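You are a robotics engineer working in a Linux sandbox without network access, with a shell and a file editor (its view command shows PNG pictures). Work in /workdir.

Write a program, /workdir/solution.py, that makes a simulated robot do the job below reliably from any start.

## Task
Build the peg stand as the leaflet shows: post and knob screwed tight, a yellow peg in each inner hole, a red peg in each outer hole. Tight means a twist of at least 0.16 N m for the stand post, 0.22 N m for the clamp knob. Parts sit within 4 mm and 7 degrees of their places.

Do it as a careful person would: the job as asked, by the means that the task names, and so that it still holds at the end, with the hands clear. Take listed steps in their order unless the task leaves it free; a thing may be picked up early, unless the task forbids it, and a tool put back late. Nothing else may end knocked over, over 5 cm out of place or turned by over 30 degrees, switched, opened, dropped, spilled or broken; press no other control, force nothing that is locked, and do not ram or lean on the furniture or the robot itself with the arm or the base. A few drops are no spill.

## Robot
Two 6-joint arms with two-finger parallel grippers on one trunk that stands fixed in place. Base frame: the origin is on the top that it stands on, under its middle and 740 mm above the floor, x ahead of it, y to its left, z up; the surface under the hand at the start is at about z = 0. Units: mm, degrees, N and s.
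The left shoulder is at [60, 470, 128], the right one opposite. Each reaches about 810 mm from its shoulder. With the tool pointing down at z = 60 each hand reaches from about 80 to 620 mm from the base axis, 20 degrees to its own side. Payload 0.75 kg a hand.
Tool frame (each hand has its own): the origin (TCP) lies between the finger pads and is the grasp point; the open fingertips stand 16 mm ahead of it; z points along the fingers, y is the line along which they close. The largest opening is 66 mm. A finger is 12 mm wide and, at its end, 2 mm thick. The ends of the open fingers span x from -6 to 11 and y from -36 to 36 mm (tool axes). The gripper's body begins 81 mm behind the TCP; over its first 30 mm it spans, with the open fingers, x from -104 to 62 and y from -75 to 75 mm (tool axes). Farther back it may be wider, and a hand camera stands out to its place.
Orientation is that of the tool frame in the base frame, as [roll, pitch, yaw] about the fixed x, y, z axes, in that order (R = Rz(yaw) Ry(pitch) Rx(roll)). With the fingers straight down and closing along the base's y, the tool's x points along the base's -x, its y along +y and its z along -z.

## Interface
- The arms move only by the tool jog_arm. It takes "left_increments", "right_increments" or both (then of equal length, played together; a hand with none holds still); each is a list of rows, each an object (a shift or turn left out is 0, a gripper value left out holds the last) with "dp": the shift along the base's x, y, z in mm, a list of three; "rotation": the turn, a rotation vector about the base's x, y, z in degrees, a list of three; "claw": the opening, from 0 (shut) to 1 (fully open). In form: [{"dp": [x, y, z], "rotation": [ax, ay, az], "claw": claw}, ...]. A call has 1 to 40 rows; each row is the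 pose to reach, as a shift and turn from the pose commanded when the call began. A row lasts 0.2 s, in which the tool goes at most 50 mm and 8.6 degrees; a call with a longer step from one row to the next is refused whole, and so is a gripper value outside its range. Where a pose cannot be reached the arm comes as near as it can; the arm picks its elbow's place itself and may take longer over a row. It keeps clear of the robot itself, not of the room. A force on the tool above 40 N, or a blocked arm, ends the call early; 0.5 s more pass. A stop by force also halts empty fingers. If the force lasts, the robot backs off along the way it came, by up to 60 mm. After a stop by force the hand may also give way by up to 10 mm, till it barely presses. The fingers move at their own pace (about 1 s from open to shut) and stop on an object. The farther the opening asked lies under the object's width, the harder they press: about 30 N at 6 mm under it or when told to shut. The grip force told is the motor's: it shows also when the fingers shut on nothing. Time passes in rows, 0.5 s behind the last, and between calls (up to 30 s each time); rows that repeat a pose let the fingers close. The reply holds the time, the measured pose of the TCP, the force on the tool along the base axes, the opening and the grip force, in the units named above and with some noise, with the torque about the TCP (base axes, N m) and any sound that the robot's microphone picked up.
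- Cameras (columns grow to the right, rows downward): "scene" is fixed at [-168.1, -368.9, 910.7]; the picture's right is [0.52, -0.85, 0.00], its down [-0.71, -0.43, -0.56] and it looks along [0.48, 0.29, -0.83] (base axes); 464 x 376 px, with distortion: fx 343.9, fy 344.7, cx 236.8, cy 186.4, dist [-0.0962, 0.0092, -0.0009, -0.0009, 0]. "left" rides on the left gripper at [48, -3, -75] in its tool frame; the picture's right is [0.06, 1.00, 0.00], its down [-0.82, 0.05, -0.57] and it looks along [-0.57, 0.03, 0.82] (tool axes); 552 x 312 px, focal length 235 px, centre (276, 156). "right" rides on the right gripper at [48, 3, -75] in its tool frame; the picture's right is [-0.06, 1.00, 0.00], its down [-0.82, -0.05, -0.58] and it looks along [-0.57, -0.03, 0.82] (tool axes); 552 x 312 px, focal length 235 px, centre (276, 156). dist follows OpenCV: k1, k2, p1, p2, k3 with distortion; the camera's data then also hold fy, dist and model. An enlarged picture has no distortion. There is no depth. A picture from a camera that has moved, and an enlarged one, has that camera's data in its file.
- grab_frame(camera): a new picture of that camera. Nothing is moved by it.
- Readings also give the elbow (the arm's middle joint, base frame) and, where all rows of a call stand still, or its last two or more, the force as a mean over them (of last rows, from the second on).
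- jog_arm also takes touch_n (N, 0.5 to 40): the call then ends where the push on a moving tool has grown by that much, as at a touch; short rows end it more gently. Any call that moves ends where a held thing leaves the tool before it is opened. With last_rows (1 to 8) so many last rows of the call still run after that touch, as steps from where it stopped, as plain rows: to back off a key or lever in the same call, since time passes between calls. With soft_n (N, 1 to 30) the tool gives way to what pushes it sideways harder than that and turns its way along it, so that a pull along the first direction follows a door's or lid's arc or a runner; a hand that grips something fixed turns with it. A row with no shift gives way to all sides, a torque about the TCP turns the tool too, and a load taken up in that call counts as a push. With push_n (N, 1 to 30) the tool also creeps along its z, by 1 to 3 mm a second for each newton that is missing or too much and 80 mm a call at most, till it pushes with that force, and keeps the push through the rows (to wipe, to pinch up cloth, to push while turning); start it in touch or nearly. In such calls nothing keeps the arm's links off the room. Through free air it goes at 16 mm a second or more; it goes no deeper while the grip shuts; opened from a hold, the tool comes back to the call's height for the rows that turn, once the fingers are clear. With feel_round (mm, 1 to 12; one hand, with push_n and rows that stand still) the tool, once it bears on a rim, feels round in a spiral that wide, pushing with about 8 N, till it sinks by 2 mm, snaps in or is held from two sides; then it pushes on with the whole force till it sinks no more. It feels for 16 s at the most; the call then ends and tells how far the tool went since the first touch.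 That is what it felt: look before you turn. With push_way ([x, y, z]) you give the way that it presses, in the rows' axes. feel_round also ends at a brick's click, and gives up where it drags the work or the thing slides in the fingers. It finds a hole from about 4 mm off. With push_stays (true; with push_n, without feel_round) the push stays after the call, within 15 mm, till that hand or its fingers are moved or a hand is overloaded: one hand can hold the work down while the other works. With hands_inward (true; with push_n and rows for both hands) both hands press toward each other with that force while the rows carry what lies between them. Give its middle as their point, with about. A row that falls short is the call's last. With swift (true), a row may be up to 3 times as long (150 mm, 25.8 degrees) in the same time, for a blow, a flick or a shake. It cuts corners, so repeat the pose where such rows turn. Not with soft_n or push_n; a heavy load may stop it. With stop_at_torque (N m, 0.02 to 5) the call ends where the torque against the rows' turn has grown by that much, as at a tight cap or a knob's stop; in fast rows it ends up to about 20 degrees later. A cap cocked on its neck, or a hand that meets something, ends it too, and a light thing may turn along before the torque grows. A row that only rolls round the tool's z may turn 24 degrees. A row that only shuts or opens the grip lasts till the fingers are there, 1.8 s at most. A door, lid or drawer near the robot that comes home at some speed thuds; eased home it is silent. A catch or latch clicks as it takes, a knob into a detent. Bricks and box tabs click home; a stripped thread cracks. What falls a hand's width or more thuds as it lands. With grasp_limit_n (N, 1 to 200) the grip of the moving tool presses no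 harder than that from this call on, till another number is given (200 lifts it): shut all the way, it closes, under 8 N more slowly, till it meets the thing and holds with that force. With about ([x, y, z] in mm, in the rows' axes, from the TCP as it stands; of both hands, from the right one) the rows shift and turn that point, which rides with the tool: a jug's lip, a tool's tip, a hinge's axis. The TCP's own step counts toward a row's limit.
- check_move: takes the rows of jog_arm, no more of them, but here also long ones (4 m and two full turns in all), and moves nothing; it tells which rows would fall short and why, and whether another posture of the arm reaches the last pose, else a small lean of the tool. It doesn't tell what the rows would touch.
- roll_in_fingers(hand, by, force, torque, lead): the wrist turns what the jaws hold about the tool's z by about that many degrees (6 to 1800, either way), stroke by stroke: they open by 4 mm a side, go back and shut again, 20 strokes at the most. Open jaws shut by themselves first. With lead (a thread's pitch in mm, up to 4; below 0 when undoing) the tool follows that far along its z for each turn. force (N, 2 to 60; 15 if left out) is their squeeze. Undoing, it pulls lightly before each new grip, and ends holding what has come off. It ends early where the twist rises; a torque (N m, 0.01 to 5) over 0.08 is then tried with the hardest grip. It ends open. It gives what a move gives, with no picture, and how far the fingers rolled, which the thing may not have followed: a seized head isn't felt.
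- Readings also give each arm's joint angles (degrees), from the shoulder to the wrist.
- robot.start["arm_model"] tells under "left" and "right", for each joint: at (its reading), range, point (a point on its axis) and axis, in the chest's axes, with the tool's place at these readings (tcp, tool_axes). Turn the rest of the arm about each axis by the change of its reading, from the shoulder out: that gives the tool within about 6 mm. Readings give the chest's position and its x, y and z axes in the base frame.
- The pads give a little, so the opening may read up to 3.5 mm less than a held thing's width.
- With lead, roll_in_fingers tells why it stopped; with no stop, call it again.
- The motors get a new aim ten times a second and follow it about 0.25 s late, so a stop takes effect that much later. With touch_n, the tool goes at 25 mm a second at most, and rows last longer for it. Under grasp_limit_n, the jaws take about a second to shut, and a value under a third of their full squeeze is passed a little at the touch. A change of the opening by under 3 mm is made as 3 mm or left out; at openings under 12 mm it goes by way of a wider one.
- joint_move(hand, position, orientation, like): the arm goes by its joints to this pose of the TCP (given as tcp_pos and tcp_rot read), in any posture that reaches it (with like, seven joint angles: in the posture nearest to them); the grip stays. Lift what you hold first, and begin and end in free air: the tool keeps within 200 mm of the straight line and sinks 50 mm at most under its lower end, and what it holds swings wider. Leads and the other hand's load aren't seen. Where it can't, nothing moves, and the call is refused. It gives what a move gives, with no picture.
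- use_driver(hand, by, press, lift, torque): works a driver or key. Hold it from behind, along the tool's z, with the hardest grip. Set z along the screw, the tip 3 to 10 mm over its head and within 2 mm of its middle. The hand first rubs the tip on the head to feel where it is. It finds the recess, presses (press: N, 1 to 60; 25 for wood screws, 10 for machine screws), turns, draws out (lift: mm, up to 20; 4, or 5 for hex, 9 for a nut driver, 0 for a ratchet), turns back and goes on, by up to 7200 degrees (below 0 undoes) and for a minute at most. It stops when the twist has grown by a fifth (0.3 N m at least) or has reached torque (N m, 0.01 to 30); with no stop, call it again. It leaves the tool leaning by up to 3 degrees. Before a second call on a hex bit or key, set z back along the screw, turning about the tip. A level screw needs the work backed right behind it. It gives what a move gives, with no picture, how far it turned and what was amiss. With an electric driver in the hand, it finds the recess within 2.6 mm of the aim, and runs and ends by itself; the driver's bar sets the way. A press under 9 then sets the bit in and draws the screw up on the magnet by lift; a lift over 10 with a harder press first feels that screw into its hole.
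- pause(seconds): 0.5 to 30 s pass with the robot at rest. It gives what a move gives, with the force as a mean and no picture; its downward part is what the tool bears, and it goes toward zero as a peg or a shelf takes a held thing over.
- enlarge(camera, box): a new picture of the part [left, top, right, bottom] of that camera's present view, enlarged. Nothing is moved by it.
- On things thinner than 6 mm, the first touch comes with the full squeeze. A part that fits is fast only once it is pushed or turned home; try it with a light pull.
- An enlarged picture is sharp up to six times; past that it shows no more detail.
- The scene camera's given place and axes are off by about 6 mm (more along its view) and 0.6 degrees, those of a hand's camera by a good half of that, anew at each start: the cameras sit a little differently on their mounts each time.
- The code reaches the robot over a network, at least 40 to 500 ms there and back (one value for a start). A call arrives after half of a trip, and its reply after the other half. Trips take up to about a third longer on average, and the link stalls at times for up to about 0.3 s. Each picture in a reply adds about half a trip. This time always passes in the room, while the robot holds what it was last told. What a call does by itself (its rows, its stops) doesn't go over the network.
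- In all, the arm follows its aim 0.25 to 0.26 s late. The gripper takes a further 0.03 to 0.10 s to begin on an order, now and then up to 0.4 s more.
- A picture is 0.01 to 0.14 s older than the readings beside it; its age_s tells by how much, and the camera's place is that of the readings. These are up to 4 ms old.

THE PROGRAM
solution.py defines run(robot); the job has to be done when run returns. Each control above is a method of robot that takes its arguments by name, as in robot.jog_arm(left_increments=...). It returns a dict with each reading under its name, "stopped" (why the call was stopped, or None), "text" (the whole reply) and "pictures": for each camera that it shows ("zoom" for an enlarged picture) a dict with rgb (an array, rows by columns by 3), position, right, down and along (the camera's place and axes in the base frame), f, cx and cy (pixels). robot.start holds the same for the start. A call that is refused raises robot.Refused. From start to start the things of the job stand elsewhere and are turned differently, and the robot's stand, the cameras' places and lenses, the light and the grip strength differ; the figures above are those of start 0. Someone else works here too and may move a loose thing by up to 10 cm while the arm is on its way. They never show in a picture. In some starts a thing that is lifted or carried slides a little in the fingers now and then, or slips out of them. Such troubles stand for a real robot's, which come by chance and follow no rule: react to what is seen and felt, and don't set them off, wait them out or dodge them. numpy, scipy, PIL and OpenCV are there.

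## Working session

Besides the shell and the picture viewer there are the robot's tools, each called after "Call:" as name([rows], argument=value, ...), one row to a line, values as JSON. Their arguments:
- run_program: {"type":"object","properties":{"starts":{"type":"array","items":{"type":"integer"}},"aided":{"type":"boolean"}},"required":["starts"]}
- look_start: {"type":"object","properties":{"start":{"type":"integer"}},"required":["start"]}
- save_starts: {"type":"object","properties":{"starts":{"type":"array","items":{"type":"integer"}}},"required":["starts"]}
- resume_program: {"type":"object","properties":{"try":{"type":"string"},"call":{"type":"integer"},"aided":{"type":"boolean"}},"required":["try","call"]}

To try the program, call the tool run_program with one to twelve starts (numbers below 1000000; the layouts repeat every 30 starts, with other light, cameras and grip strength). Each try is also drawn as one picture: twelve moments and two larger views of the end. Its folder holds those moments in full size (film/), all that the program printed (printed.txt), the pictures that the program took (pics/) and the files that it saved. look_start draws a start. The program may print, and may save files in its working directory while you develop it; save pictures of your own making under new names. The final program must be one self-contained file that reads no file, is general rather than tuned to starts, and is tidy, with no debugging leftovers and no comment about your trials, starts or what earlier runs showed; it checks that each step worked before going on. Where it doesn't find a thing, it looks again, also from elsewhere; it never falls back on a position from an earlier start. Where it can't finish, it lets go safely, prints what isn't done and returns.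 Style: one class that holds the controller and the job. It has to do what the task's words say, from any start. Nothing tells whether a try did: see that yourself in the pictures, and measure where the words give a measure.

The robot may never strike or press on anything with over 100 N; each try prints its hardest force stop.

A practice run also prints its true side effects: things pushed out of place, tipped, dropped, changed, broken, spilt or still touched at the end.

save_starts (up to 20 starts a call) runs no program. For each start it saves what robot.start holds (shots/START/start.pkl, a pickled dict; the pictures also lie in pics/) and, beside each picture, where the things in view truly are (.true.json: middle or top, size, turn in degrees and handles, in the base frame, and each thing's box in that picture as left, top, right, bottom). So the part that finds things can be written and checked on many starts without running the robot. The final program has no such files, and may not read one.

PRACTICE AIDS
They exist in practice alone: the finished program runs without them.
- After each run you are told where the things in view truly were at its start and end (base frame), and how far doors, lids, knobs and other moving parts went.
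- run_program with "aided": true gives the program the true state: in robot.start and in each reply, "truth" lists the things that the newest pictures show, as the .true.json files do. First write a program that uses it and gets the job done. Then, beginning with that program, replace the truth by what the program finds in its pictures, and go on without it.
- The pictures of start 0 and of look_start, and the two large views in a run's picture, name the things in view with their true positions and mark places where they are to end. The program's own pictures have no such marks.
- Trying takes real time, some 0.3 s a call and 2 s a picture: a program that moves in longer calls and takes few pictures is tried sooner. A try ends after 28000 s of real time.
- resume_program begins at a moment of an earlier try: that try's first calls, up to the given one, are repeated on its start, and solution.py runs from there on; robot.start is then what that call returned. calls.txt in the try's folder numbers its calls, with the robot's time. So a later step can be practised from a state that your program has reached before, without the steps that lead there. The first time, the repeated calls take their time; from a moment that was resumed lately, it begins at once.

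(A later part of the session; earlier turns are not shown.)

Call:
run_program(starts=[118,94,91,128,133,135,141,142,143,146,147,107], aided=true)

```text
start 118: the program ran to its end; ended at 1841 s after 1053 calls; force stops 0; side effects: none; picture: runs/046_start118/film.png
truly, at the start (base frame, mm): weighted foot middle [228.0, 65.0, 28.0], turned -18.0 degrees; arm hub middle [425.0, 48.0, 25.0], turned -83.0 degrees; yellow hanging peg middle [235.0, -188.0, 46.0], turned -89.0 degrees; red hanging peg middle [236.0, -288.0, 46.0], turned -89.0 degrees; peg arm middle [149.0, 334.0, 14.0], turned 82.0 degrees; yellow hanging peg middle [300.0, -237.0, 46.0], turned -89.0 degrees; red hanging peg middle [235.0, -238.0, 46.0], turned -89.0 degrees; peg arm middle [444.0, 248.0, 15.0], turned 92.0 degrees; yellow hanging peg middle [301.0, -337.0, 46.0], turned -89.0 degrees; red hanging peg middle [300.0, -187.0, 46.0], turned -89.0 degrees; peg arm middle [401.0, 255.0, 27.0], turned -89.0 degrees; yellow hanging peg middle [236.0, -338.0, 46.0], turned -89.0 degrees; red hanging peg middle [301.0, -287.0, 46.0], turned -89.0 degrees; stand post middle [517.0, -100.0, 19.0], turned -83.0 degrees; clamp knob middle [359.0, -260.0, 18.0], turned 155.0 degrees; yellow t-shirt middle [327.0, 570.0, 32.0], its own corners (two of the hem, then the upper outer ends) [[322.0, 649.0, 1.0], [331.0, 577.0, 1.0], [229.0, 520.0, 1.0], [404.0, 626.0, 1.0]], the middle of its top edge [305.0, 486.0, 5.0], 20% lying open
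truly, at the end (base frame, mm): weighted foot middle [270.0, -31.0, 28.0], turned -15.0 degrees; arm hub middle [270.0, -31.0, 251.0], turned -68.0 degrees; peg arm middle [299.0, -104.0, 252.0], turned -68.0 degrees; yellow hanging peg middle [298.0, -100.0, 244.0], turned -69.0 degrees; red hanging peg middle [225.0, 87.0, 241.0], turned 112.0 degrees; peg arm middle [197.0, -61.0, 251.0], turned -157.0 degrees; yellow hanging peg middle [201.0, -60.0, 243.0], turned -156.0 degrees; red hanging peg middle [389.0, 13.0, 241.0], turned -159.0 degrees; peg arm middle [343.0, -3.0, 252.0], turned 21.0 degrees; yellow hanging peg middle [243.0, 39.0, 242.0], turned -74.0 degrees; red hanging peg middle [152.0, -79.0, 241.0], turned -155.0 degrees; peg arm middle [242.0, 42.0, 251.0], turned 111.0 degrees; yellow hanging peg middle [340.0, -5.0, 243.0], turned -159.0 degrees; red hanging peg middle [318.0, -147.0, 243.0], turned -70.0 degrees; stand post middle [270.0, -31.0, 157.0], turned -147.0 degrees; clamp knob middle [270.0, -31.0, 278.0], turned 33.0 degrees
Trying again: the arm 4 has shifted in the fingers.
Trying again: the arm 4 is not rightly between the fingers.
Trying again: the knob is not rightly between the fingers.
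Trying again: the knob is not rightly between the fingers.
Trying again: injected drop.
Trying again: injected drop.
Trying again: the red 2 lies otherwise than planned.
The peg stand is built.

start 94: the program ran to its end; ended at 1755 s after 900 calls; force stops 0; side effects: none; picture: runs/046_start94/film.png
truly, at the start (base frame, mm): weighted foot middle [250.0, 10.0, 28.0], turned -13.0 degrees; arm hub middle [385.0, -78.0, 25.0], turned -171.0 degrees; peg arm middle [206.0, 201.0, 21.0], turned -163.0 degrees; yellow hanging peg middle [200.0, -200.0, 46.0], turned -99.0 degrees; red hanging peg middle [183.0, -299.0, 46.0], turned -99.0 degrees; peg arm middle [249.0, 310.0, 11.0], turned -154.0 degrees; yellow hanging peg middle [256.0, -260.0, 46.0], turned -99.0 degrees; red hanging peg middle [192.0, -250.0, 46.0], turned -99.0 degrees; peg arm middle [381.0, 217.0, 27.0], turned -99.0 degrees; yellow hanging peg middle [239.0, -359.0, 46.0], turned -99.0 degrees; red hanging peg middle [264.0, -211.0, 46.0], turned -99.0 degrees; peg arm middle [494.0, 261.0, 25.0], turned -155.0 degrees; yellow hanging peg middle [175.0, -348.0, 46.0], turned -99.0 degrees; red hanging peg middle [248.0, -310.0, 46.0], turned -99.0 degrees; stand post middle [320.0, -213.0, 22.0], turned -179.0 degrees; clamp knob middle [364.0, -309.0, 18.0], turned -99.0 degrees
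truly, at the end (base frame, mm): weighted foot middle [259.0, -27.0, 28.0], turned -16.0 degrees; arm hub middle [259.0, -27.0, 251.0], turned -154.0 degrees; peg arm middle [330.0, 7.0, 252.0], turned 26.0 degrees; yellow hanging peg middle [191.0, -59.0, 243.0], turned -154.0 degrees; red hanging peg middle [185.0, -297.0, 46.0], turned -100.0 degrees; peg arm middle [294.0, -97.0, 252.0], turned -63.0 degrees; yellow hanging peg middle [227.0, 41.0, 242.0], turned -67.0 degrees; red hanging peg middle [205.0, 89.0, 241.0], turned -63.0 degrees; peg arm middle [225.0, 45.0, 251.0], turned 115.0 degrees; yellow hanging peg middle [327.0, 6.0, 243.0], turned -156.0 degrees; red hanging peg middle [235.0, -207.0, 17.0], turned -8.0 degrees; peg arm middle [188.0, -61.0, 252.0], turned -155.0 degrees; yellow hanging peg middle [293.0, -93.0, 243.0], turned 116.0 degrees; red hanging peg middle [374.0, 29.0, 243.0], turned -153.0 degrees; stand post middle [259.0, -27.0, 157.0], turned 8.0 degrees; clamp knob middle [259.0, -27.0, 278.0], turned 39.0 degrees
Trying again: injected drop.
Trying again: the post is not where it was.
Trying again: the post is not rightly between the fingers.
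Trying again: injected drop.
Trying again: injected drop.
Trying again: injected drop.
Trying again: cannot get hold of the red 1.
Trying again: cannot get hold of the red 1.
Trying again: cannot get hold of the red 1.
Trying again: cannot get hold of the red 1.
Trying again: cannot get hold of the red 1.
Trying again: cannot get hold of the red 1.
Trying again: cannot get hold of the red 1.
Trying again: cannot get hold of the red 1.
Trying again: cannot get hold of the red 1.
Trying again: cannot get hold of the red 1.
stopped

start 91: the program ran to its end; ended at 1598 s after 821 calls; force stops 0; side effects: none; picture: runs/046_start91/film.png
truly, at the start (base frame, mm): weighted foot middle [199.0, -18.0, 28.0], turned -123.0 degrees; arm hub middle [455.0, -13.0, 25.0], turned -59.0 degrees; peg arm middle [273.0, 253.0, 27.0], turned -100.0 degrees; yellow hanging peg middle [208.0, -184.0, 46.0], turned -100.0 degrees; red hanging peg middle [191.0, -282.0, 46.0], turned -100.0 degrees; peg arm middle [332.0, 243.0, 27.0], turned -100.0 degrees; yellow hanging peg middle [264.0, -244.0, 46.0], turned -100.0 degrees; red hanging peg middle [199.0, -233.0, 46.0], turned -100.0 degrees; peg arm middle [391.0, 233.0, 27.0], turned -100.0 degrees; yellow hanging peg middle [247.0, -343.0, 46.0], turned -100.0 degrees; red hanging peg middle [272.0, -195.0, 46.0], turned -100.0 degrees; peg arm middle [508.0, 306.0, 14.0], turned 30.0 degrees; yellow hanging peg middle [183.0, -332.0, 46.0], turned -100.0 degrees; red hanging peg middle [255.0, -293.0, 46.0], turned -100.0 degrees; stand post middle [498.0, -140.0, 19.0], turned 92.0 degrees; clamp knob middle [372.0, -293.0, 18.0], turned -100.0 degrees
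truly, at the end (base frame, mm): weighted foot middle [275.0, -35.0, 28.0], turned -130.0 degrees; arm hub middle [275.0, -35.0, 251.0], turned -70.0 degrees; peg arm middle [349.0, -9.0, 252.0], turned 19.0 degrees; yellow hanging peg middle [204.0, -60.0, 242.0], turned -160.0 degrees; red hanging peg middle [197.0, -280.0, 46.0], turned -100.0 degrees; peg arm middle [247.0, 39.0, 252.0], turned 111.0 degrees; yellow hanging peg middle [248.0, 36.0, 243.0], turned 112.0 degrees; red hanging peg middle [205.0, -231.0, 46.0], turned -100.0 degrees; peg arm middle [200.0, -61.0, 252.0], turned -160.0 degrees; yellow hanging peg middle [311.0, -302.0, 17.0], turned -66.0 degrees; red hanging peg middle [278.0, -194.0, 46.0], turned -100.0 degrees; peg arm middle [300.0, -109.0, 252.0], turned -71.0 degrees; yellow hanging peg middle [346.0, -11.0, 243.0], turned 19.0 degrees; red hanging peg middle [260.0, -292.0, 46.0], turned -100.0 degrees; stand post middle [275.0, -35.0, 157.0], turned -144.0 degrees; clamp knob middle [275.0, -35.0, 278.0], turned 153.0 degrees
Trying again: injected drop.
Trying again: injected drop.
Trying again: the knob is not rightly between the fingers.
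Trying again: injected drop.
Trying again: the yellow 1 lies otherwise in the hand than planned.
Trying again: the yellow 1 lies otherwise in the hand than planned.
Trying again: the yellow 1 lies otherwise in the hand than planned.
Trying again: the yellow 1 lies otherwise than planned.
Trying again: the right hand does not get to the yellow 1.
Trying again: the right hand does not get to the yellow 1.
Trying again: cannot get hold of the yellow 1.
Trying again: cannot get hold of the yellow 1.
Trying again: cannot get hold of the yellow 1.
Trying again: cannot get hold of the yellow 1.
Trying again: cannot get hold of the yellow 1.
Trying again: cannot get hold of the yellow 1.
stopped

start 128: the program ran to its end; ended at 1846 s after 995 calls; force stops 0; side effects: none; picture: runs/046_start128/film.png
truly, at the start (base frame, mm): weighted foot middle [174.0, 10.0, 28.0], turned -73.0 degrees; arm hub middle [437.0, 44.0, 25.0], turned 147.0 degrees; peg arm middle [237.0, 340.0, 26.0], turned -85.0 degrees; yellow hanging peg middle [227.0, -151.0, 46.0], turned -90.0 degrees; red hanging peg middle [227.0, -251.0, 46.0], turned -90.0 degrees; peg arm middle [337.0, 391.0, 15.0], turned 1.0 degrees; yellow hanging peg middle [292.0, -201.0, 46.0], turned -90.0 degrees; red hanging peg middle [227.0, -201.0, 46.0], turned -90.0 degrees; peg arm middle [337.0, 291.0, 27.0], turned -90.0 degrees; yellow hanging peg middle [293.0, -301.0, 46.0], turned -90.0 degrees; red hanging peg middle [292.0, -151.0, 46.0], turned -90.0 degrees; peg arm middle [464.0, 313.0, 15.0], turned -90.0 degrees; yellow hanging peg middle [228.0, -301.0, 46.0], turned -90.0 degrees; red hanging peg middle [292.0, -251.0, 46.0], turned -90.0 degrees; stand post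 middle [474.0, -88.0, 19.0], turned -122.0 degrees; clamp knob middle [407.0, -231.0, 18.0], turned -90.0 degrees
truly, at the end (base frame, mm): weighted foot middle [266.0, -31.0, 28.0], turned -57.0 degrees; arm hub middle [266.0, -31.0, 251.0], turned 132.0 degrees; peg arm middle [325.0, 21.0, 251.0], turned 41.0 degrees; yellow hanging peg middle [322.0, 18.0, 242.0], turned -139.0 degrees; red hanging peg middle [183.0, 67.0, 242.0], turned 131.0 degrees; peg arm middle [208.0, -85.0, 251.0], turned -136.0 degrees; yellow hanging peg middle [216.0, 26.0, 244.0], turned -52.0 degrees; red hanging peg middle [361.0, 53.0, 241.0], turned -139.0 degrees; peg arm middle [214.0, 28.0, 251.0], turned 131.0 degrees; yellow hanging peg middle [211.0, -83.0, 242.0], turned -138.0 degrees; red hanging peg middle [174.0, -118.0, 241.0], turned -139.0 degrees; peg arm middle [318.0, -90.0, 252.0], turned -49.0 degrees; yellow hanging peg middle [316.0, -87.0, 243.0], turned -48.0 degrees; red hanging peg middle [350.0, -126.0, 242.0], turned -48.0 degrees; stand post middle [266.0, -31.0, 157.0], turned -43.0 degrees; clamp knob middle [266.0, -31.0, 278.0], turned -177.0 degrees
Trying again: injected drop.
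Trying again: injected drop.
Trying again: the arm 1 lies otherwise in the hand than planned.
Trying again: the arm 1 lies otherwise in the hand than planned.
Trying again: injected drop.
Trying again: injected drop.
Trying again: the red 2 lies otherwise than planned.
The peg stand is built.

start 133: the program ran to its end; ended at 1586 s after 777 calls; force stops 0; side effects: none; picture: runs/046_start133/film.png
truly, at the start (base frame, mm): weighted foot middle [285.0, -38.0, 28.0], turned 75.0 degrees; arm hub middle [446.0, -16.0, 25.0], turned 14.0 degrees; peg arm middle [140.0, 253.0, 15.0], turned -90.0 degrees; yellow hanging peg middle [231.0, -196.0, 46.0], turned -88.0 degrees; red hanging peg middle [234.0, -296.0, 46.0], turned -88.0 degrees; peg arm middle [277.0, 121.0, 15.0], turned 1.0 degrees; yellow hanging peg middle [297.0, -244.0, 46.0], turned -88.0 degrees; red hanging peg middle [233.0, -246.0, 46.0], turned -88.0 degrees; peg arm middle [463.0, 286.0, 15.0], turned 129.0 degrees; yellow hanging peg middle [301.0, -344.0, 46.0], turned -88.0 degrees; red hanging peg middle [296.0, -194.0, 46.0], turned -88.0 degrees; peg arm middle [351.0, 289.0, 26.0], turned -55.0 degrees; yellow hanging peg middle [236.0, -346.0, 46.0], turned -88.0 degrees; red hanging peg middle [299.0, -294.0, 46.0], turned -88.0 degrees; stand post middle [460.0, -101.0, 21.0], turned -75.0 degrees; clamp knob middle [413.0, -270.0, 18.0], turned -88.0 degrees
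truly, at the end (base frame, mm): weighted foot middle [255.0, -32.0, 28.0], turned 72.0 degrees; arm hub middle [255.0, -32.0, 251.0], turned 103.0 degrees; peg arm middle [274.0, -108.0, 252.0], turned -76.0 degrees; yellow hanging peg middle [229.0, -203.0, 46.0], turned -88.0 degrees; red hanging peg middle [233.0, -303.0, 46.0], turned -88.0 degrees; peg arm middle [178.0, -49.0, 252.0], turned -167.0 degrees; yellow hanging peg middle [296.0, -232.0, 74.0], turned -88.0 degrees; red hanging peg middle [231.0, -253.0, 46.0], turned -88.0 degrees; peg arm middle [237.0, 45.0, 252.0], turned 103.0 degrees; yellow hanging peg middle [238.0, 41.0, 243.0], turned -78.0 degrees; red hanging peg middle [294.0, -201.0, 46.0], turned -88.0 degrees; peg arm middle [332.0, -14.0, 252.0], turned 13.0 degrees; yellow hanging peg middle [328.0, -15.0, 243.0], turned -166.0 degrees; red hanging peg middle [298.0, -300.0, 46.0], turned -88.0 degrees; stand post middle [255.0, -32.0, 157.0], turned -120.0 degrees; clamp knob middle [255.0, -32.0, 278.0], turned 122.0 degrees
Trying again: injected drop.
Trying again: the post is not where it was.
Trying again: the post is not rightly between the fingers.
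Trying again: injected drop.
Trying again: injected drop.
Trying again: cannot get hold of the yellow 3.
Trying again: cannot get hold of the yellow 3.
Trying again: cannot get hold of the yellow 3.
Trying again: cannot get hold of the yellow 3.
Trying again: cannot get hold of the yellow 3.
Trying again: cannot get hold of the yellow 3.
Trying again: cannot get hold of the yellow 3.
Trying again: cannot get hold of the yellow 3.
Trying again: cannot get hold of the yellow 3.
Trying again: cannot get hold of the yellow 3.
Trying again: cannot get hold of the yellow 3.
stopped

start 135: the program ran to its end; ended at 1851 s after 1090 calls; force stops 0; side effects: none; picture: runs/046_start135/film.png
truly, at the start (base frame, mm): weighted foot middle [309.0, -19.0, 28.0], turned -25.0 degrees; arm hub middle [483.0, 18.0, 25.0], turned 128.0 degrees; peg arm middle [207.0, 283.0, 11.0], turned 173.0 degrees; yellow hanging peg middle [257.0, -169.0, 46.0], turned -92.0 degrees; red hanging peg middle [254.0, -269.0, 46.0], turned -92.0 degrees; peg arm middle [525.0, 289.0, 15.0], turned 102.0 degrees; yellow hanging peg middle [321.0, -221.0, 46.0], turned -92.0 degrees; red hanging peg middle [256.0, -219.0, 46.0], turned -92.0 degrees; peg arm middle [413.0, 306.0, 26.0], turned -165.0 degrees; yellow hanging peg middle [318.0, -321.0, 46.0], turned -92.0 degrees; red hanging peg middle [322.0, -171.0, 46.0], turned -92.0 degrees; peg arm middle [303.0, 173.0, 15.0], turned 179.0 degrees; yellow hanging peg middle [253.0, -319.0, 46.0], turned -92.0 degrees; red hanging peg middle [319.0, -271.0, 46.0], turned -92.0 degrees; stand post middle [370.0, -178.0, 131.0], turned 3.0 degrees; clamp knob middle [421.0, -245.0, 18.0], turned 103.0 degrees
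truly, at the end (base frame, mm): weighted foot middle [296.0, -54.0, 28.0], turned -27.0 degrees; arm hub middle [296.0, -54.0, 251.0], turned 114.0 degrees; peg arm middle [265.0, 18.0, 251.0], turned 114.0 degrees; yellow hanging peg middle [324.0, -124.0, 243.0], turned -70.0 degrees; red hanging peg middle [343.0, -172.0, 242.0], turned -71.0 degrees; peg arm middle [223.0, -84.0, 251.0], turned -158.0 degrees; yellow hanging peg middle [227.0, -82.0, 242.0], turned -158.0 degrees; red hanging peg middle [245.0, 63.0, 241.0], turned -65.0 degrees; peg arm middle [325.0, -127.0, 251.0], turned -69.0 degrees; yellow hanging peg middle [266.0, 14.0, 242.0], turned -67.0 degrees; red hanging peg middle [179.0, -102.0, 241.0], turned -157.0 degrees; peg arm middle [368.0, -22.0, 252.0], turned 24.0 degrees; yellow hanging peg middle [365.0, -24.0, 243.0], turned -157.0 degrees; red hanging peg middle [412.0, -2.0, 241.0], turned -155.0 degrees; stand post middle [296.0, -54.0, 157.0], turned 22.0 degrees; clamp knob middle [296.0, -54.0, 278.0], turned 26.0 degrees
Trying again: injected drop.
Trying again: the post lies otherwise in the hand than planned.
Trying again: the post is not rightly between the fingers.
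Trying again: the post has shifted in the fingers.
Trying again: the post is not rightly between the fingers.
Trying again: injected drop.
Trying again: the arm 3 is not where it was.
Trying again: the arm 1 is not where it was.
Trying again: injected drop.
Trying again: injected drop.
Trying again: the red 1 lies otherwise than planned.
The peg stand is built.

start 141: the program ran to its end; ended at 1644 s after 949 calls; force stops 0; side effects: none; picture: runs/046_start141/film.png
truly, at the start (base frame, mm): weighted foot middle [252.0, 52.0, 28.0], turned 125.0 degrees; arm hub middle [546.0, -92.0, 25.0], turned 56.0 degrees; peg arm middle [217.0, 304.0, 27.0], turned -106.0 degrees; yellow hanging peg middle [279.0, -168.0, 46.0], turned -85.0 degrees; red hanging peg middle [287.0, -267.0, 46.0], turned -85.0 degrees; peg arm middle [294.0, 277.0, 27.0], turned -85.0 degrees; yellow hanging peg middle [348.0, -212.0, 46.0], turned -85.0 degrees; red hanging peg middle [283.0, -217.0, 46.0], turned -85.0 degrees; peg arm middle [354.0, 281.0, 27.0], turned -85.0 degrees; yellow hanging peg middle [356.0, -312.0, 46.0], turned -85.0 degrees; red hanging peg middle [344.0, -162.0, 46.0], turned -85.0 degrees; peg arm middle [477.0, 337.0, 22.0], turned -143.0 degrees; yellow hanging peg middle [291.0, -317.0, 46.0], turned -85.0 degrees; red hanging peg middle [352.0, -262.0, 46.0], turned -85.0 degrees; stand post middle [437.0, -143.0, 22.0], turned 15.0 degrees; clamp knob middle [400.0, -228.0, 18.0], turned -77.0 degrees
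truly, at the end (base frame, mm): weighted foot middle [303.0, -45.0, 28.0], turned 133.0 degrees; arm hub middle [303.0, -46.0, 251.0], turned 39.0 degrees; peg arm middle [242.0, -95.0, 252.0], turned -141.0 degrees; yellow hanging peg middle [256.0, 12.0, 243.0], turned -50.0 degrees; red hanging peg middle [404.0, 30.0, 241.0], turned -144.0 degrees; peg arm middle [253.0, 15.0, 252.0], turned 130.0 degrees; yellow hanging peg middle [351.0, -104.0, 243.0], turned -51.0 degrees; red hanging peg middle [223.0, 53.0, 241.0], turned -50.0 degrees; peg arm middle [366.0, 2.0, 251.0], turned 36.0 degrees; yellow hanging peg middle [363.0, 0.0, 243.0], turned 37.0 degrees; red hanging peg middle [205.0, -125.0, 242.0], turned -138.0 degrees; peg arm middle [353.0, -107.0, 251.0], turned -51.0 degrees; yellow hanging peg middle [245.0, -93.0, 243.0], turned 38.0 degrees; red hanging peg middle [383.0, -145.0, 241.0], turned -50.0 degrees; stand post middle [303.0, -45.0, 157.0], turned 22.0 degrees; clamp knob middle [303.0, -45.0, 278.0], turned -131.0 degrees
Trying again: injected drop.
Trying again: the left arm was stopped on its way.
Trying again: the arm 1 lies otherwise than planned.
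Trying again: injected drop.
Trying again: the knob is not rightly between the fingers.
Trying again: injected drop.
Trying again: injected drop.
The peg stand is built.

start 142: the program ran to its end; ended at 1521 s after 843 calls; force stops 1, the hardest at 46 N; side effects: none; picture: runs/046_start142/film.png
truly, at the start (base frame, mm): weighted foot middle [216.0, -28.0, 28.0], turned -19.0 degrees; arm hub middle [380.0, 47.0, 25.0], turned 150.0 degrees; peg arm middle [324.0, 130.0, 15.0], turned 16.0 degrees; yellow hanging peg middle [282.0, -188.0, 46.0], turned -86.0 degrees; red hanging peg middle [288.0, -288.0, 46.0], turned -86.0 degrees; peg arm middle [247.0, 313.0, 10.0], turned -8.0 degrees; yellow hanging peg middle [350.0, -234.0, 46.0], turned -86.0 degrees; red hanging peg middle [285.0, -238.0, 46.0], turned -86.0 degrees; peg arm middle [364.0, 259.0, 27.0], turned -86.0 degrees; yellow hanging peg middle [356.0, -334.0, 46.0], turned -86.0 degrees; red hanging peg middle [347.0, -184.0, 46.0], turned -86.0 degrees; peg arm middle [424.0, 263.0, 27.0], turned -86.0 degrees; yellow hanging peg middle [291.0, -338.0, 46.0], turned -86.0 degrees; red hanging peg middle [353.0, -284.0, 46.0], turned -86.0 degrees; stand post middle [547.0, -56.0, 19.0], turned -17.0 degrees; clamp knob middle [466.0, -257.0, 18.0], turned -86.0 degrees
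truly, at the end (base frame, mm): weighted foot middle [316.0, -57.0, 28.0], turned -21.0 degrees; arm hub middle [316.0, -57.0, 251.0], turned -142.0 degrees; peg arm middle [255.0, -107.0, 252.0], turned -140.0 degrees; yellow hanging peg middle [258.0, -104.0, 243.0], turned -140.0 degrees; red hanging peg middle [417.0, 20.0, 241.0], turned -141.0 degrees; peg arm middle [366.0, -118.0, 252.0], turned -51.0 degrees; yellow hanging peg middle [270.0, 2.0, 244.0], turned -53.0 degrees; red hanging peg middle [328.0, -272.0, 18.0], turned -82.0 degrees; peg arm middle [379.0, -9.0, 252.0], turned 37.0 degrees; yellow hanging peg middle [364.0, -116.0, 243.0], turned -51.0 degrees; red hanging peg middle [354.0, -197.0, 46.0], turned -87.0 degrees; peg arm middle [267.0, 4.0, 252.0], turned 129.0 degrees; yellow hanging peg middle [375.0, -12.0, 243.0], turned 37.0 degrees; red hanging peg middle [363.0, -298.0, 46.0], turned -89.0 degrees; stand post middle [316.0, -57.0, 157.0], turned -120.0 degrees; clamp knob middle [316.0, -57.0, 278.0], turned 158.0 degrees
Trying again: the hub is not where it was.
Trying again: injected drop.
Trying again: injected drop.
Trying again: injected drop.
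Trying again: injected drop.
Trying again: cannot get hold of the red 3.
Trying again: cannot get hold of the red 3.
Trying again: cannot get hold of the red 3.
Trying again: cannot get hold of the red 3.
Trying again: cannot get hold of the red 3.
Trying again: cannot get hold of the red 3.
Trying again: cannot get hold of the red 3.
Trying again: cannot get hold of the red 3.
Trying again: cannot get hold of the red 3.
Trying again: cannot get hold of the red 3.
Trying again: cannot get hold of the red 3.
stopped

start 143: the program ran to its end; ended at 1457 s after 831 calls; force stops 0; side effects: none; picture: runs/046_start143/film.png
truly, at the start (base frame, mm): weighted foot middle [218.0, 70.0, 28.0], turned 92.0 degrees; arm hub middle [424.0, 2.0, 25.0], turned -33.0 degrees; peg arm middle [191.0, 341.0, 10.0], turned 17.0 degrees; yellow hanging peg middle [269.0, -158.0, 46.0], turned -87.0 degrees; red hanging peg middle [274.0, -258.0, 46.0], turned -87.0 degrees; peg arm middle [351.0, 140.0, 15.0], turned 73.0 degrees; yellow hanging peg middle [337.0, -204.0, 46.0], turned -87.0 degrees; red hanging peg middle [272.0, -208.0, 46.0], turned -87.0 degrees; peg arm middle [356.0, 289.0, 27.0], turned -87.0 degrees; yellow hanging peg middle [342.0, -304.0, 46.0], turned -87.0 degrees; red hanging peg middle [334.0, -155.0, 46.0], turned -87.0 degrees; peg arm middle [217.0, 227.0, 22.0], turned 131.0 degrees; yellow hanging peg middle [277.0, -308.0, 46.0], turned -87.0 degrees; red hanging peg middle [339.0, -254.0, 46.0], turned -87.0 degrees; stand post middle [413.0, -154.0, 22.0], turned -104.0 degrees; clamp knob middle [453.0, -229.0, 18.0], turned -87.0 degrees
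truly, at the end (base frame, mm): weighted foot middle [314.0, -63.0, 28.0], turned 90.0 degrees; arm hub middle [314.0, -64.0, 251.0], turned 28.0 degrees; peg arm middle [276.0, 5.0, 252.0], turned 119.0 degrees; yellow hanging peg middle [259.0, -182.0, 72.0], turned -88.0 degrees; red hanging peg middle [282.0, -281.0, 46.0], turned -87.0 degrees; peg arm middle [352.0, -133.0, 252.0], turned -61.0 degrees; yellow hanging peg middle [345.0, -227.0, 46.0], turned -87.0 degrees; red hanging peg middle [280.0, -231.0, 46.0], turned -87.0 degrees; peg arm middle [385.0, -29.0, 252.0], turned 26.0 degrees; yellow hanging peg middle [278.0, 2.0, 243.0], turned -61.0 degrees; red hanging peg middle [342.0, -177.0, 46.0], turned -87.0 degrees; peg arm middle [244.0, -100.0, 252.0], turned -153.0 degrees; yellow hanging peg middle [382.0, -30.0, 243.0], turned -153.0 degrees; red hanging peg middle [347.0, -277.0, 46.0], turned -87.0 degrees; stand post middle [314.0, -63.0, 157.0], turned -131.0 degrees; clamp knob middle [314.0, -63.0, 278.0], turned -152.0 degrees
Trying again: injected drop.
Trying again: injected drop.
Trying again: injected drop.
Trying again: the yellow 2 is not where it was.
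Trying again: cannot get hold of the yellow 2.
Trying again: the yellow 2 is not where it was.
Trying again: cannot get hold of the yellow 2.
Trying again: cannot get hold of the yellow 2.
Trying again: cannot get hold of the yellow 2.
Trying again: cannot get hold of the yellow 2.
Trying again: cannot get hold of the yellow 2.
Trying again: cannot get hold of the yellow 2.
Trying again: cannot get hold of the yellow 2.
Trying again: cannot get hold of the yellow 2.
Trying again: cannot get hold of the yellow 2.
Trying again: cannot get hold of the yellow 2.
stopped

start 146: the program ran to its end; ended at 1895 s after 1095 calls; force stops 0; side effects: none; picture: runs/046_start146/film.png
truly, at the start (base frame, mm): weighted foot middle [198.0, 65.0, 28.0], turned 85.0 degrees; arm hub middle [434.0, 27.0, 25.0], turned 169.0 degrees; peg arm middle [218.0, 241.0, 27.0], turned 75.0 degrees; yellow hanging peg middle [231.0, -192.0, 46.0], turned -92.0 degrees; red hanging peg middle [228.0, -292.0, 46.0], turned -92.0 degrees; peg arm middle [328.0, 79.0, 15.0], turned 90.0 degrees; yellow hanging peg middle [294.0, -244.0, 46.0], turned -92.0 degrees; red hanging peg middle [229.0, -242.0, 46.0], turned -92.0 degrees; peg arm middle [314.0, 305.0, 26.0], turned -127.0 degrees; yellow hanging peg middle [292.0, -344.0, 46.0], turned -92.0 degrees; red hanging peg middle [296.0, -194.0, 46.0], turned -92.0 degrees; peg arm middle [486.0, 192.0, 23.0], turned -147.0 degrees; yellow hanging peg middle [227.0, -342.0, 46.0], turned -92.0 degrees; red hanging peg middle [293.0, -294.0, 46.0], turned -92.0 degrees; stand post middle [439.0, -127.0, 22.0], turned 171.0 degrees; clamp knob middle [369.0, -266.0, 18.0], turned 2.0 degrees
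truly, at the end (base frame, mm): weighted foot middle [265.0, -31.0, 28.0], turned 94.0 degrees; arm hub middle [266.0, -31.0, 251.0], turned 115.0 degrees; peg arm middle [337.0, 2.0, 252.0], turned 25.0 degrees; yellow hanging peg middle [296.0, -100.0, 242.0], turned -66.0 degrees; red hanging peg middle [211.0, 83.0, 241.0], turned 116.0 degrees; peg arm middle [232.0, 40.0, 252.0], turned 116.0 degrees; yellow hanging peg middle [199.0, -65.0, 242.0], turned -152.0 degrees; red hanging peg middle [317.0, -147.0, 241.0], turned -70.0 degrees; peg arm middle [298.0, -103.0, 251.0], turned -66.0 degrees; yellow hanging peg middle [234.0, 36.0, 243.0], turned -65.0 degrees; red hanging peg middle [152.0, -89.0, 241.0], turned -154.0 degrees; peg arm middle [196.0, -67.0, 251.0], turned -153.0 degrees; yellow hanging peg middle [334.0, 1.0, 243.0], turned 24.0 degrees; red hanging peg middle [381.0, 23.0, 242.0], turned -154.0 degrees; stand post middle [265.0, -31.0, 157.0], turned -57.0 degrees; clamp knob middle [265.0, -31.0, 278.0], turned -109.0 degrees
Trying again: injected drop.
Trying again: the left arm was stopped on its way.
Trying again: the knob lies otherwise than planned.
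Trying again: injected drop.
Trying again: injected drop.
Trying again: injected drop.
Trying again: the red 1 is not where it was.
Trying again: the red 1 lies otherwise in the hand than planned.
Trying again: the red 1 lies otherwise in the hand than planned.
Trying again: the red 1 lies otherwise in the hand than planned.
Trying again: the red 1 has shifted in the fingers.
Trying again: the red 1 lies otherwise than planned.
The peg stand is built.

start 147: the program ran to its end; ended at 2249 s after 1024 calls; force stops 0; side effects: none; picture: runs/046_start147/film.png
truly, at the start (base frame, mm): weighted foot middle [264.0, 29.0, 28.0], turned -72.0 degrees; arm hub middle [475.0, -24.0, 25.0], turned -86.0 degrees; peg arm middle [256.0, 283.0, 23.0], turned 87.0 degrees; yellow hanging peg middle [221.0, -202.0, 46.0], turned -97.0 degrees; red hanging peg middle [209.0, -301.0, 46.0], turned -97.0 degrees; peg arm middle [327.0, 230.0, 27.0], turned -97.0 degrees; yellow hanging peg middle [280.0, -260.0, 46.0], turned -97.0 degrees; red hanging peg middle [215.0, -252.0, 46.0], turned -97.0 degrees; peg arm middle [386.0, 222.0, 27.0], turned -97.0 degrees; yellow hanging peg middle [267.0, -359.0, 46.0], turned -97.0 degrees; red hanging peg middle [286.0, -210.0, 46.0], turned -97.0 degrees; peg arm middle [481.0, 297.0, 22.0], turned -86.0 degrees; yellow hanging peg middle [203.0, -351.0, 46.0], turned -97.0 degrees; red hanging peg middle [273.0, -310.0, 46.0], turned -97.0 degrees; stand post middle [464.0, -158.0, 21.0], turned 85.0 degrees; clamp knob middle [341.0, -287.0, 18.0], turned 12.0 degrees
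truly, at the end (base frame, mm): weighted foot middle [271.0, -40.0, 28.0], turned -80.0 degrees; arm hub middle [271.0, -39.0, 251.0], turned -50.0 degrees; peg arm middle [321.0, -100.0, 251.0], turned -50.0 degrees; yellow hanging peg middle [224.0, 20.0, 243.0], turned -49.0 degrees; red hanging peg middle [175.0, -121.0, 241.0], turned 42.0 degrees; peg arm middle [211.0, -90.0, 252.0], turned -139.0 degrees; yellow hanging peg middle [319.0, -97.0, 242.0], turned -51.0 degrees; red hanging peg middle [191.0, 59.0, 242.0], turned -50.0 degrees; peg arm middle [333.0, 10.0, 251.0], turned 38.0 degrees; yellow hanging peg middle [330.0, 7.0, 242.0], turned 38.0 degrees; red hanging peg middle [371.0, 39.0, 241.0], turned -141.0 degrees; peg arm middle [221.0, 22.0, 252.0], turned 129.0 degrees; yellow hanging peg middle [214.0, -87.0, 243.0], turned 42.0 degrees; red hanging peg middle [352.0, -137.0, 241.0], turned 129.0 degrees; stand post middle [271.0, -40.0, 157.0], turned -102.0 degrees; clamp knob middle [271.0, -40.0, 278.0], turned -114.0 degrees
Trying again: injected drop.
Trying again: injected drop.
Trying again: the knob is not rightly between the fingers.
Trying again: the knob is not rightly between the fingers.
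Trying again: injected drop.
Trying again: the yellow 4 lies otherwise than planned.
Trying again: injected drop.
Trying again: the red 2 lies otherwise in the hand than planned.
Trying again: the red 2 lies otherwise in the hand than planned.
Trying again: the red 2 lies otherwise than planned.
The peg stand is built.

start 107: the program ran to its end; ended at 1198 s after 643 calls; force stops 0; side effects: none; picture: runs/046_start107/film.png
truly, at the start (base frame, mm): weighted foot middle [234.0, 51.0, 28.0], turned -115.0 degrees; arm hub middle [536.0, -79.0, 23.0], turned -173.0 degrees; peg arm middle [220.0, 234.0, 10.0], turned -8.0 degrees; yellow hanging peg middle [233.0, -118.0, 46.0], turned -91.0 degrees; red hanging peg middle [232.0, -218.0, 46.0], turned -91.0 degrees; peg arm middle [479.0, 355.0, 15.0], turned -98.0 degrees; yellow hanging peg middle [298.0, -168.0, 46.0], turned -91.0 degrees; red hanging peg middle [233.0, -168.0, 46.0], turned -91.0 degrees; peg arm middle [304.0, 395.0, 25.0], turned -97.0 degrees; yellow hanging peg middle [297.0, -268.0, 46.0], turned -91.0 degrees; red hanging peg middle [298.0, -118.0, 46.0], turned -91.0 degrees; peg arm middle [408.0, 322.0, 27.0], turned -91.0 degrees; yellow hanging peg middle [232.0, -268.0, 46.0], turned -91.0 degrees; red hanging peg middle [297.0, -218.0, 46.0], turned -91.0 degrees; stand post middle [412.0, -67.0, 22.0], turned -45.0 degrees; clamp knob middle [412.0, -199.0, 18.0], turned -91.0 degrees
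truly, at the end (base frame, mm): weighted foot middle [237.0, -1.0, 28.0], turned -116.0 degrees; arm hub middle [237.0, -1.0, 251.0], turned 121.0 degrees; peg arm middle [169.0, -41.0, 252.0], turned -150.0 degrees; yellow hanging peg middle [231.0, -125.0, 46.0], turned -90.0 degrees; red hanging peg middle [231.0, -225.0, 46.0], turned -90.0 degrees; peg arm middle [304.0, 39.0, 252.0], turned 31.0 degrees; yellow hanging peg middle [296.0, -175.0, 46.0], turned -90.0 degrees; red hanging peg middle [231.0, -175.0, 46.0], turned -90.0 degrees; peg arm middle [278.0, -68.0, 252.0], turned -57.0 degrees; yellow hanging peg middle [198.0, 62.0, 242.0], turned -60.0 degrees; red hanging peg middle [296.0, -125.0, 46.0], turned -90.0 degrees; peg arm middle [196.0, 66.0, 252.0], turned 122.0 degrees; yellow hanging peg middle [259.0, -230.0, 17.0], turned 176.0 degrees; red hanging peg middle [296.0, -225.0, 46.0], turned -90.0 degrees; stand post middle [237.0, -1.0, 157.0], turned -147.0 degrees; clamp knob middle [237.0, -1.0, 278.0], turned 171.0 degrees
Trying again: injected drop.
Trying again: the arm 1 is not where it was.
Trying again: injected drop.
Trying again: injected drop.
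Trying again: cannot get hold of the yellow 4.
Trying again: cannot get hold of the yellow 4.
Trying again: cannot get hold of the yellow 4.
Trying again: cannot get hold of the yellow 4.
Trying again: cannot get hold of the yellow 4.
Trying again: cannot get hold of the yellow 4.
Trying again: cannot get hold of the yellow 4.
Trying again: cannot get hold of the yellow 4.
Trying again: cannot get hold of the yellow 4.
Trying again: cannot get hold of the yellow 4.
Trying again: cannot get hold of the yellow 4.
Trying again: cannot get hold of the yellow 4.
stopped
```

```bash
cd /workdir; grep -n "RACK\|^PEG\|PEG_HEAD" src/b_shape.py; for s in 94 91 133 142 143 107; do ls runs/046_start$s/o | tail -6 | tr '\n' ' '; echo; done; ./lg 046_start133 760 777 200
```

```text
102:PEG_HEAD = [(6.3, 45), (8.15, 50), (8.15, 61.4), (12.5, 61.4), (12.5, 72.2), (9.2, 76)]
103:PEG_CLIP = [block(-4.5, 4.5, -6.5, 6.5, 8.5, 46), block(-4.5, 4.5, -6.5, 6.5, 0, 8.5) * ([[1, 0.54, 1], [1, 1, 1]] * 4)]
118:    "red": shape(RED, PEG_HEAD, PEG_CLIP),
119:    "yellow": shape(YELLOW, PEG_HEAD, PEG_CLIP),
139:RACKS = [shape(WOOD, blocks=[block(x - 15, x + 15, -354, -172, MAT_TOP, 54)], slack=1.0) for x in (-57.7, -122.5)]
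143:FURNITURE = np.vstack([*(skin(model.solids, 3) for model in (*RAILS, CHOCK)), *(skin(model.solids, 6) for model in RACKS),
0894.jpg 0895.jpg 0896.jpg 0898.jpg 0899.jpg 0900.jpg 
0815.jpg 0816.jpg 0817.jpg 0819.jpg 0820.jpg 0821.jpg 
0771.jpg 0772.jpg 0773.jpg 0775.jpg 0776.jpg 0777.jpg 
0837.jpg 0838.jpg 0839.jpg 0841.jpg 0842.jpg 0843.jpg 
0825.jpg 0826.jpg 0827.jpg 0829.jpg 0830.jpg 0831.jpg 
0637.jpg 0638.jpg 0639.jpg 0641.jpg 0642.jpg 0643.jpg 
[760 1549s] see s f478 chi 5 foot:79 hub:72 y1:79 y2:76 y4:81 r1:64 r2:77 r3:78 r4:79 arm1:86 arm2:76 arm3:76 arm4:88 post:83 knob:84 mat [83, 86, 87, 82, 84]
[761 1549s] see s f880 chi 27 foot:78 hub:82 y1:85 y2:76 y4:87 r1:67 r2:78 r3:68 arm1:87 arm2:80 arm3:89 arm4:86 post:77 knob:82 mat [86, 88, 87, 66, 56]
[761 1549s] yaws foot 72.0 post -120.0 hub 103.0 knob 122.0
[761 1549s] STEP seek ('yellow 3', array([-86.4, 556.4]))
[762 1557s] travel l look_down [-8.4 -45.2 108.1 20.9 102.4 133.6] calls 1 miss 2.4 cpu 0.0
[763 1557s] see l f392 chi 0 mat [87]
[764 1561s] travel l look_down [8.6 -37.8 102.2 11.6 108.9 132.6] calls 1 miss 3.1 cpu 0.0
[765 1561s] see l f392 chi 0 mat [87, 88]
[766 1566s] travel l look_down [-5.9 -22.7 95.4 15.6 88.9 146.8] calls 1 miss 5.9 cpu 0.0
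[767 1566s] see l f392 chi 0 mat [86]
[767 1566s] yaws foot 72.0 post -120.0 hub 103.0 knob 122.0
[767 1566s] STEP fit_part ('yellow',)
[767 1566s] TROUBLE cannot get hold of the yellow 3 ['fit_part', 'any_pick']
[768 1566s] see s f478 chi 5 foot:78 hub:73 y1:80 y2:76 y4:81 r1:69 r2:77 r3:78 r4:79 arm1:86 arm2:76 arm3:76 arm4:88 post:86 knob:82 mat [83, 87, 87, 82, 85]
[769 1566s] see s f880 chi 24 foot:80 hub:83 y1:85 y2:75 y4:86 r1:68 r2:77 r3:67 arm1:88 arm2:81 arm3:89 arm4:86 post:79 knob:82 mat [85, 88, 87, 67, 57]
[769 1566s] yaws foot 72.0 post -120.0 hub 103.0 knob 122.0
[769 1566s] STEP seek ('yellow 3', array([-85.4, 513.9]))
[770 1574s] travel l look_down [-21.9 -47.1 108.8 20.4 103.2 135.1] calls 1 miss 6.3 cpu 0.0
[771 1574s] see l f392 chi 0 mat [84, 87]
[771 1574s] yaws foot 72.0 post -120.0 hub 103.0 knob 122.0
[771 1574s] STEP fit_part ('yellow',)
[771 1574s] TROUBLE cannot get hold of the yellow 3 ['fit_part', 'any_pick']
[772 1574s] see s f478 chi 4 foot:79 hub:70 y1:80 y2:75 y4:82 r1:66 r2:77 r3:79 r4:78 arm1:87 arm2:76 arm3:77 arm4:88 post:84 knob:82 mat [83, 88, 87, 82, 84]
[773 1574s] see s f880 chi 26 foot:78 hub:83 y1:85 y2:77 y4:87 r1:69 r2:74 r3:70 arm1:87 arm2:80 arm3:89 arm4:86 post:77 knob:81 mat [86, 88, 87, 67, 57]
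[773 1574s] yaws foot 72.0 post -120.0 hub 103.0 knob 122.0
[773 1574s] STEP seek ('yellow 3', array([-84.7, 513.1]))
[774 1581s] travel l look_down [-22.3 -46.8 108.7 20.5 103.1 134.7] calls 1 miss 5.0 cpu 0.0
[775 1581s] see l f392 chi 0 mat [84, 88]
[775 1581s] yaws foot 72.0 post -120.0 hub 103.0 knob 122.0
[775 1581s] STEP fit_part ('yellow',)
[775 1581s] TROUBLE cannot get hold of the yellow 3 ['fit_part', 'any_pick']
[776 1581s] see s f478 chi 5 foot:78 hub:73 y1:79 y2:75 y4:80 r1:63 r2:76 r3:79 r4:78 arm1:87 arm2:77 arm3:77 arm4:88 post:84 knob:82 mat [83, 87, 87, 83, 84]
[777 1581s] see s f880 chi 25 foot:77 hub:81 y1:85 y2:77 y4:87 r1:65 r2:76 r3:70 arm1:87 arm2:80 arm3:89 arm4:86 post:77 knob:80 mat [86, 88, 87, 67, 58]
[777 1581s] yaws foot 72.0 post -120.0 hub 103.0 knob 122.0
[777 1581s] STEP seek ('yellow 3', array([-80.5, 510.3]))
```

```bash
cd /workdir && sed -n 60,191p src/b_shape.py
```

```text
            points.append(p[filled % 2 == 1])
            ways.append(np.tile(unit(b - a), (len(points[-1]), 1)))
    return points, ways


def skin(solids, step):
    """Points all over the surfaces of convex solids, about a step apart."""
    points = []
    for corners in solids:
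        for triangle in corners[ConvexHull(corners).simplices]:
            count = 1 + int(np.linalg.norm(triangle - np.roll(triangle, 1, 0), axis=1).max() / (0.7 * step))
            weights = np.array([(i, j, count - i - j) for i in range(count + 1) for j in range(count + 1 - i)])
            points.append(weights @ triangle / count)
    points = np.vstack([*solids, *points])
    return points[np.unique((points / step).round(), axis=0, return_index=True)[1]]


def body(solids):
    """A thing made of convex solids."""
    corners = np.vstack(solids)
    return Record(solids=solids, planes=stack_faces(solids), corners=corners,
                  middle=(corners.min(0) + corners.max(0)) / 2, radius=norm(np.ptp(corners, axis=0)) / 2)


def shape(tint, profile=(), blocks=(), pockets=(), circles=(), walls=(), slack=0.12):
    """A body with edges: blocks, a turned profile of (radius, z) about its z axis, marked circles, and plain walls."""
    blocks, pockets = list(blocks), list(pockets)
    drums = [(a, b) for a, b in zip(profile, profile[1:]) if b[1] > a[1]]
    points, ways = block_edges(blocks, pockets) if blocks else ([], [])
    for radius, z, *centre in [*profile, *circles]:
        centre = np.array(centre or (0, 0))
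        points.append(ring(radius, z, max(12, int(6.3 * radius)), centre))
        ways.append(unit(np.cross(Z, points[-1] - [*centre, z])))
    model = body(blocks + [np.vstack([ring(*a, 20), ring(*b, 20)]) for a, b in drums] + list(walls))
    model.tint, model.drums, model.points, model.ways = np.float32(tint), drums, np.vstack(points), np.vstack(ways)
    model.slack = slack
    return model


GREEN, WHITE, RED, YELLOW = (-1, 1, 0), (0.2, 0.3, 0.5), (1, -1, 0), (0.5, 0.5, -1)
WOOD, BLACK = (1, 0, -0.7), (-0.33,) * 3
QUARTERS = [spin(Z, k * math.pi / 2) for k in range(4)]
PEG_HEAD = [(6.3, 45), (8.15, 50), (8.15, 61.4), (12.5, 61.4), (12.5, 72.2), (9.2, 76)]
PEG_CLIP = [block(-4.5, 4.5, -6.5, 6.5, 8.5, 46), block(-4.5, 4.5, -6.5, 6.5, 0, 8.5) * ([[1, 0.54, 1], [1, 1, 1]] * 4)]
FOOT_RADIUS, DISH_RADIUS, STEEL_RADIUS = 85, 81, 4
RIM = np.array([ring(radius, z, 24) for radius in (DISH_RADIUS + 0.7, FOOT_RADIUS) for z in (12, 21.7)])
SHAPES = {
    "foot": shape(GREEN, [(FOOT_RADIUS, 0), (FOOT_RADIUS, 12), (24, 12), (12, 26), (3.6, 26), (3.6, 40)], slack=0.25,
                  circles=[(FOOT_RADIUS, 21.7), (DISH_RADIUS, 21.7), (DISH_RADIUS, 12)],
                  walls=[RIM[:, [i - 1, i]].reshape(-1, 3) for i in range(24)]),
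    "post": shape(WHITE, [(11.2, 0), (11.2, 192), (16.3, 198), (16.3, 200), (3.05, 200), (3.05, 245.5), (2.2, 246.5)]),
    "hub": shape(GREEN, [(10.4, 21.6), (10.4, 34)], circles=[(4.4, 34), (4.4, 0)],
                 blocks=[carry(Q, block(-29, 29, -8.5, 8.5, 0, 22)) for Q in QUARTERS[:2]],
                 pockets=[carry(Q, block(11.8, 25.4, -5.4, 5.4, 4, 22)) for Q in QUARTERS]),
    "knob": shape(GREEN, [(24.2, 0.2), (24.2, 4.1), (15.9, 4.1), (15.9, 19.6)], circles=[(4.2, 19.6), (4.2, 0.2)]),
    "arm": shape(WHITE, circles=[(8.9, z, x, 0) for z in (-0.3, -11.6) for x in (63, 115)],
                 blocks=[block(33, 133, -13.5, 13.5, -11.6, -0.3), block(0, 33, -7.4, 7.4, -11.6, -0.3),
                         block(0, 12.9, -5.1, 5.1, -29.6, -11.6)]),
    "red": shape(RED, PEG_HEAD, PEG_CLIP),
    "yellow": shape(YELLOW, PEG_HEAD, PEG_CLIP),
}
for _model in SHAPES.values():
    _model.skin = np.vstack([skin(_model.solids, max(5.0, _model.radius / 16)), _model.points[::5]])

PALM = [block(-36, 36, -75, 75, -135, -81), block(-104, -36, -28, 28, -135, -81), block(30, 62, -16, 16, -112, -66),
        block(-36, 36, -36, 36, -235, -135)]
FINGERTIP = np.array([2.0, 0.0, 16.0])
HAND_EXTREMES = np.array([(0, -75, -76, 1), (0, 75, -76, 1), (-104, 0, -76, 1), (62, 0, -61, 1), (2, 0, 16.5, 1)])
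FOREARM_BODY, UPPER_ARM_BODY = body([block(-36, 36, -36, 36, -20, 300)]), body([block(-40, 50, -40, 40, -40, 330)])
FOREARM_BODY.skin = skin(FOREARM_BODY.solids, 15.0)
TRUNK = body([np.vstack([ring(45, 0, 12), ring(45, 500, 12, (-60, 0))]),
              *(np.vstack([ring(100, 0, 12, (60, y)), ring(90, 195, 12, (60, y))]) for y in (-470, 470))])
TRUNK.skin = skin(TRUNK.solids, 20.0)
MAT_TOP, CELL = 8.0, 30.0

# The workplace in the frame of the mat: what is fixed on the mat, what stands round it, and the walls.
MAT_SIZE, WALLS = np.array([170.5, 380.5]), np.array([[-1, 0, 0, 410], [0, 1, 0, 648], [0, -1, 0, 690]])
MAT = shape((-1, 0.3, 0.3), blocks=[block(*np.outer(MAT_SIZE, (-1, 1)).flat, 0, MAT_TOP - 0.5)], slack=1.5)
RAILS = [shape(WOOD, blocks=[block(-150, 69.5, y - 5, y + 5, MAT_TOP, 29.5)], slack=1.0) for y in (202, 278.5)]
RACKS = [shape(WOOD, blocks=[block(x - 15, x + 15, -354, -172, MAT_TOP, 54)], slack=1.0) for x in (-57.7, -122.5)]
CHOCK = body([block(55, 65, -170, -160, MAT_TOP, 24)])
LEAFLET = body([np.array([(x, y, z) for x, z in ((185, 0), (245, 285), (400, 285), (400, 0)) for y in (-10, 420)], float)])
CLOTH = body([block(-140, 90, 440, 650, 0, 120)])
FURNITURE = np.vstack([*(skin(model.solids, 3) for model in (*RAILS, CHOCK)), *(skin(model.solids, 6) for model in RACKS),
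                       skin(LEAFLET.solids + CLOTH.solids, 20), MAT.points[MAT.points[:, 2] > 7][::6]])


def taper(opening, side, sections):
    """A piece of one finger in the tool's frame, from its cross sections {z: (x range, y range past the opening)}."""
    return np.array([[sections[z][0][i], side * (opening / 2 + sections[z][1][j]), z]
                     for i in (0, 1) for j in (0, 1) for z in sections])


@functools.lru_cache(maxsize=None)
def gripper(opening):
    """The models of a hand at this opening: its fingers' ends with their edges, the rest, and all of it."""
    tip, middle, root = ((-3.0, 7.0), (-0.1, 1.55)), ((-24, 19), (5.8, 28.5)), ((-28, 26), (3, 40))
    fingers = [taper(opening, side, {-44: middle, 16: tip}) for side in (1, -1)]
    tips = [shape(BLACK, blocks=[finger]) for finger in fingers]
    for model in tips:
        shown = model.points[:, 2] > -25
        model.points, model.ways = model.points[shown], model.ways[shown]
    roots = [taper(opening, side, {-81: root, -42: (middle[0], root[1])}) for side in (1, -1)]
    ends = [taper(opening, side, {-44: middle, 16: ((-4.0, 9.0), tip[1])}) for side in (1, -1)]
    return Record(tips=tips, ends=body(ends), bulk=body(roots + PALM), fingers=body(fingers + roots),
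                  body=body(fingers + roots + PALM))


@functools.lru_cache(maxsize=None)
def gripper_skin(opening):
    return skin(gripper(opening).body.solids, 10.0)


def ground(points):
    """The height of the mat or the table under points in the mat's frame."""
    return MAT_TOP * (np.abs(points[..., :2]) < MAT_SIZE).all(-1)


def cloud(points):
    """Points sorted into cells, so that the far ones can be passed over."""
    cells = np.floor(points / CELL).astype(int)
    _, first, cell = np.unique(cells @ [1, 1000, 1000000], return_index=True, return_inverse=True)
    return Record(points=points, cell=cell, centres=(cells[first] + 0.5) * CELL)


def gap_to(planes, T, obstacles, limit):
    """The clearance, up to a limit, between solids at T and a cloud."""
    back = inverse(T)
    near = clearance(planes, carry(back, obstacles.centres)) < limit + 0.87 * CELL
    if not near.any():
        return limit
    return min(limit, float(clearance(planes, carry(back, obstacles.points[near[obstacles.cell]])).min()))
```

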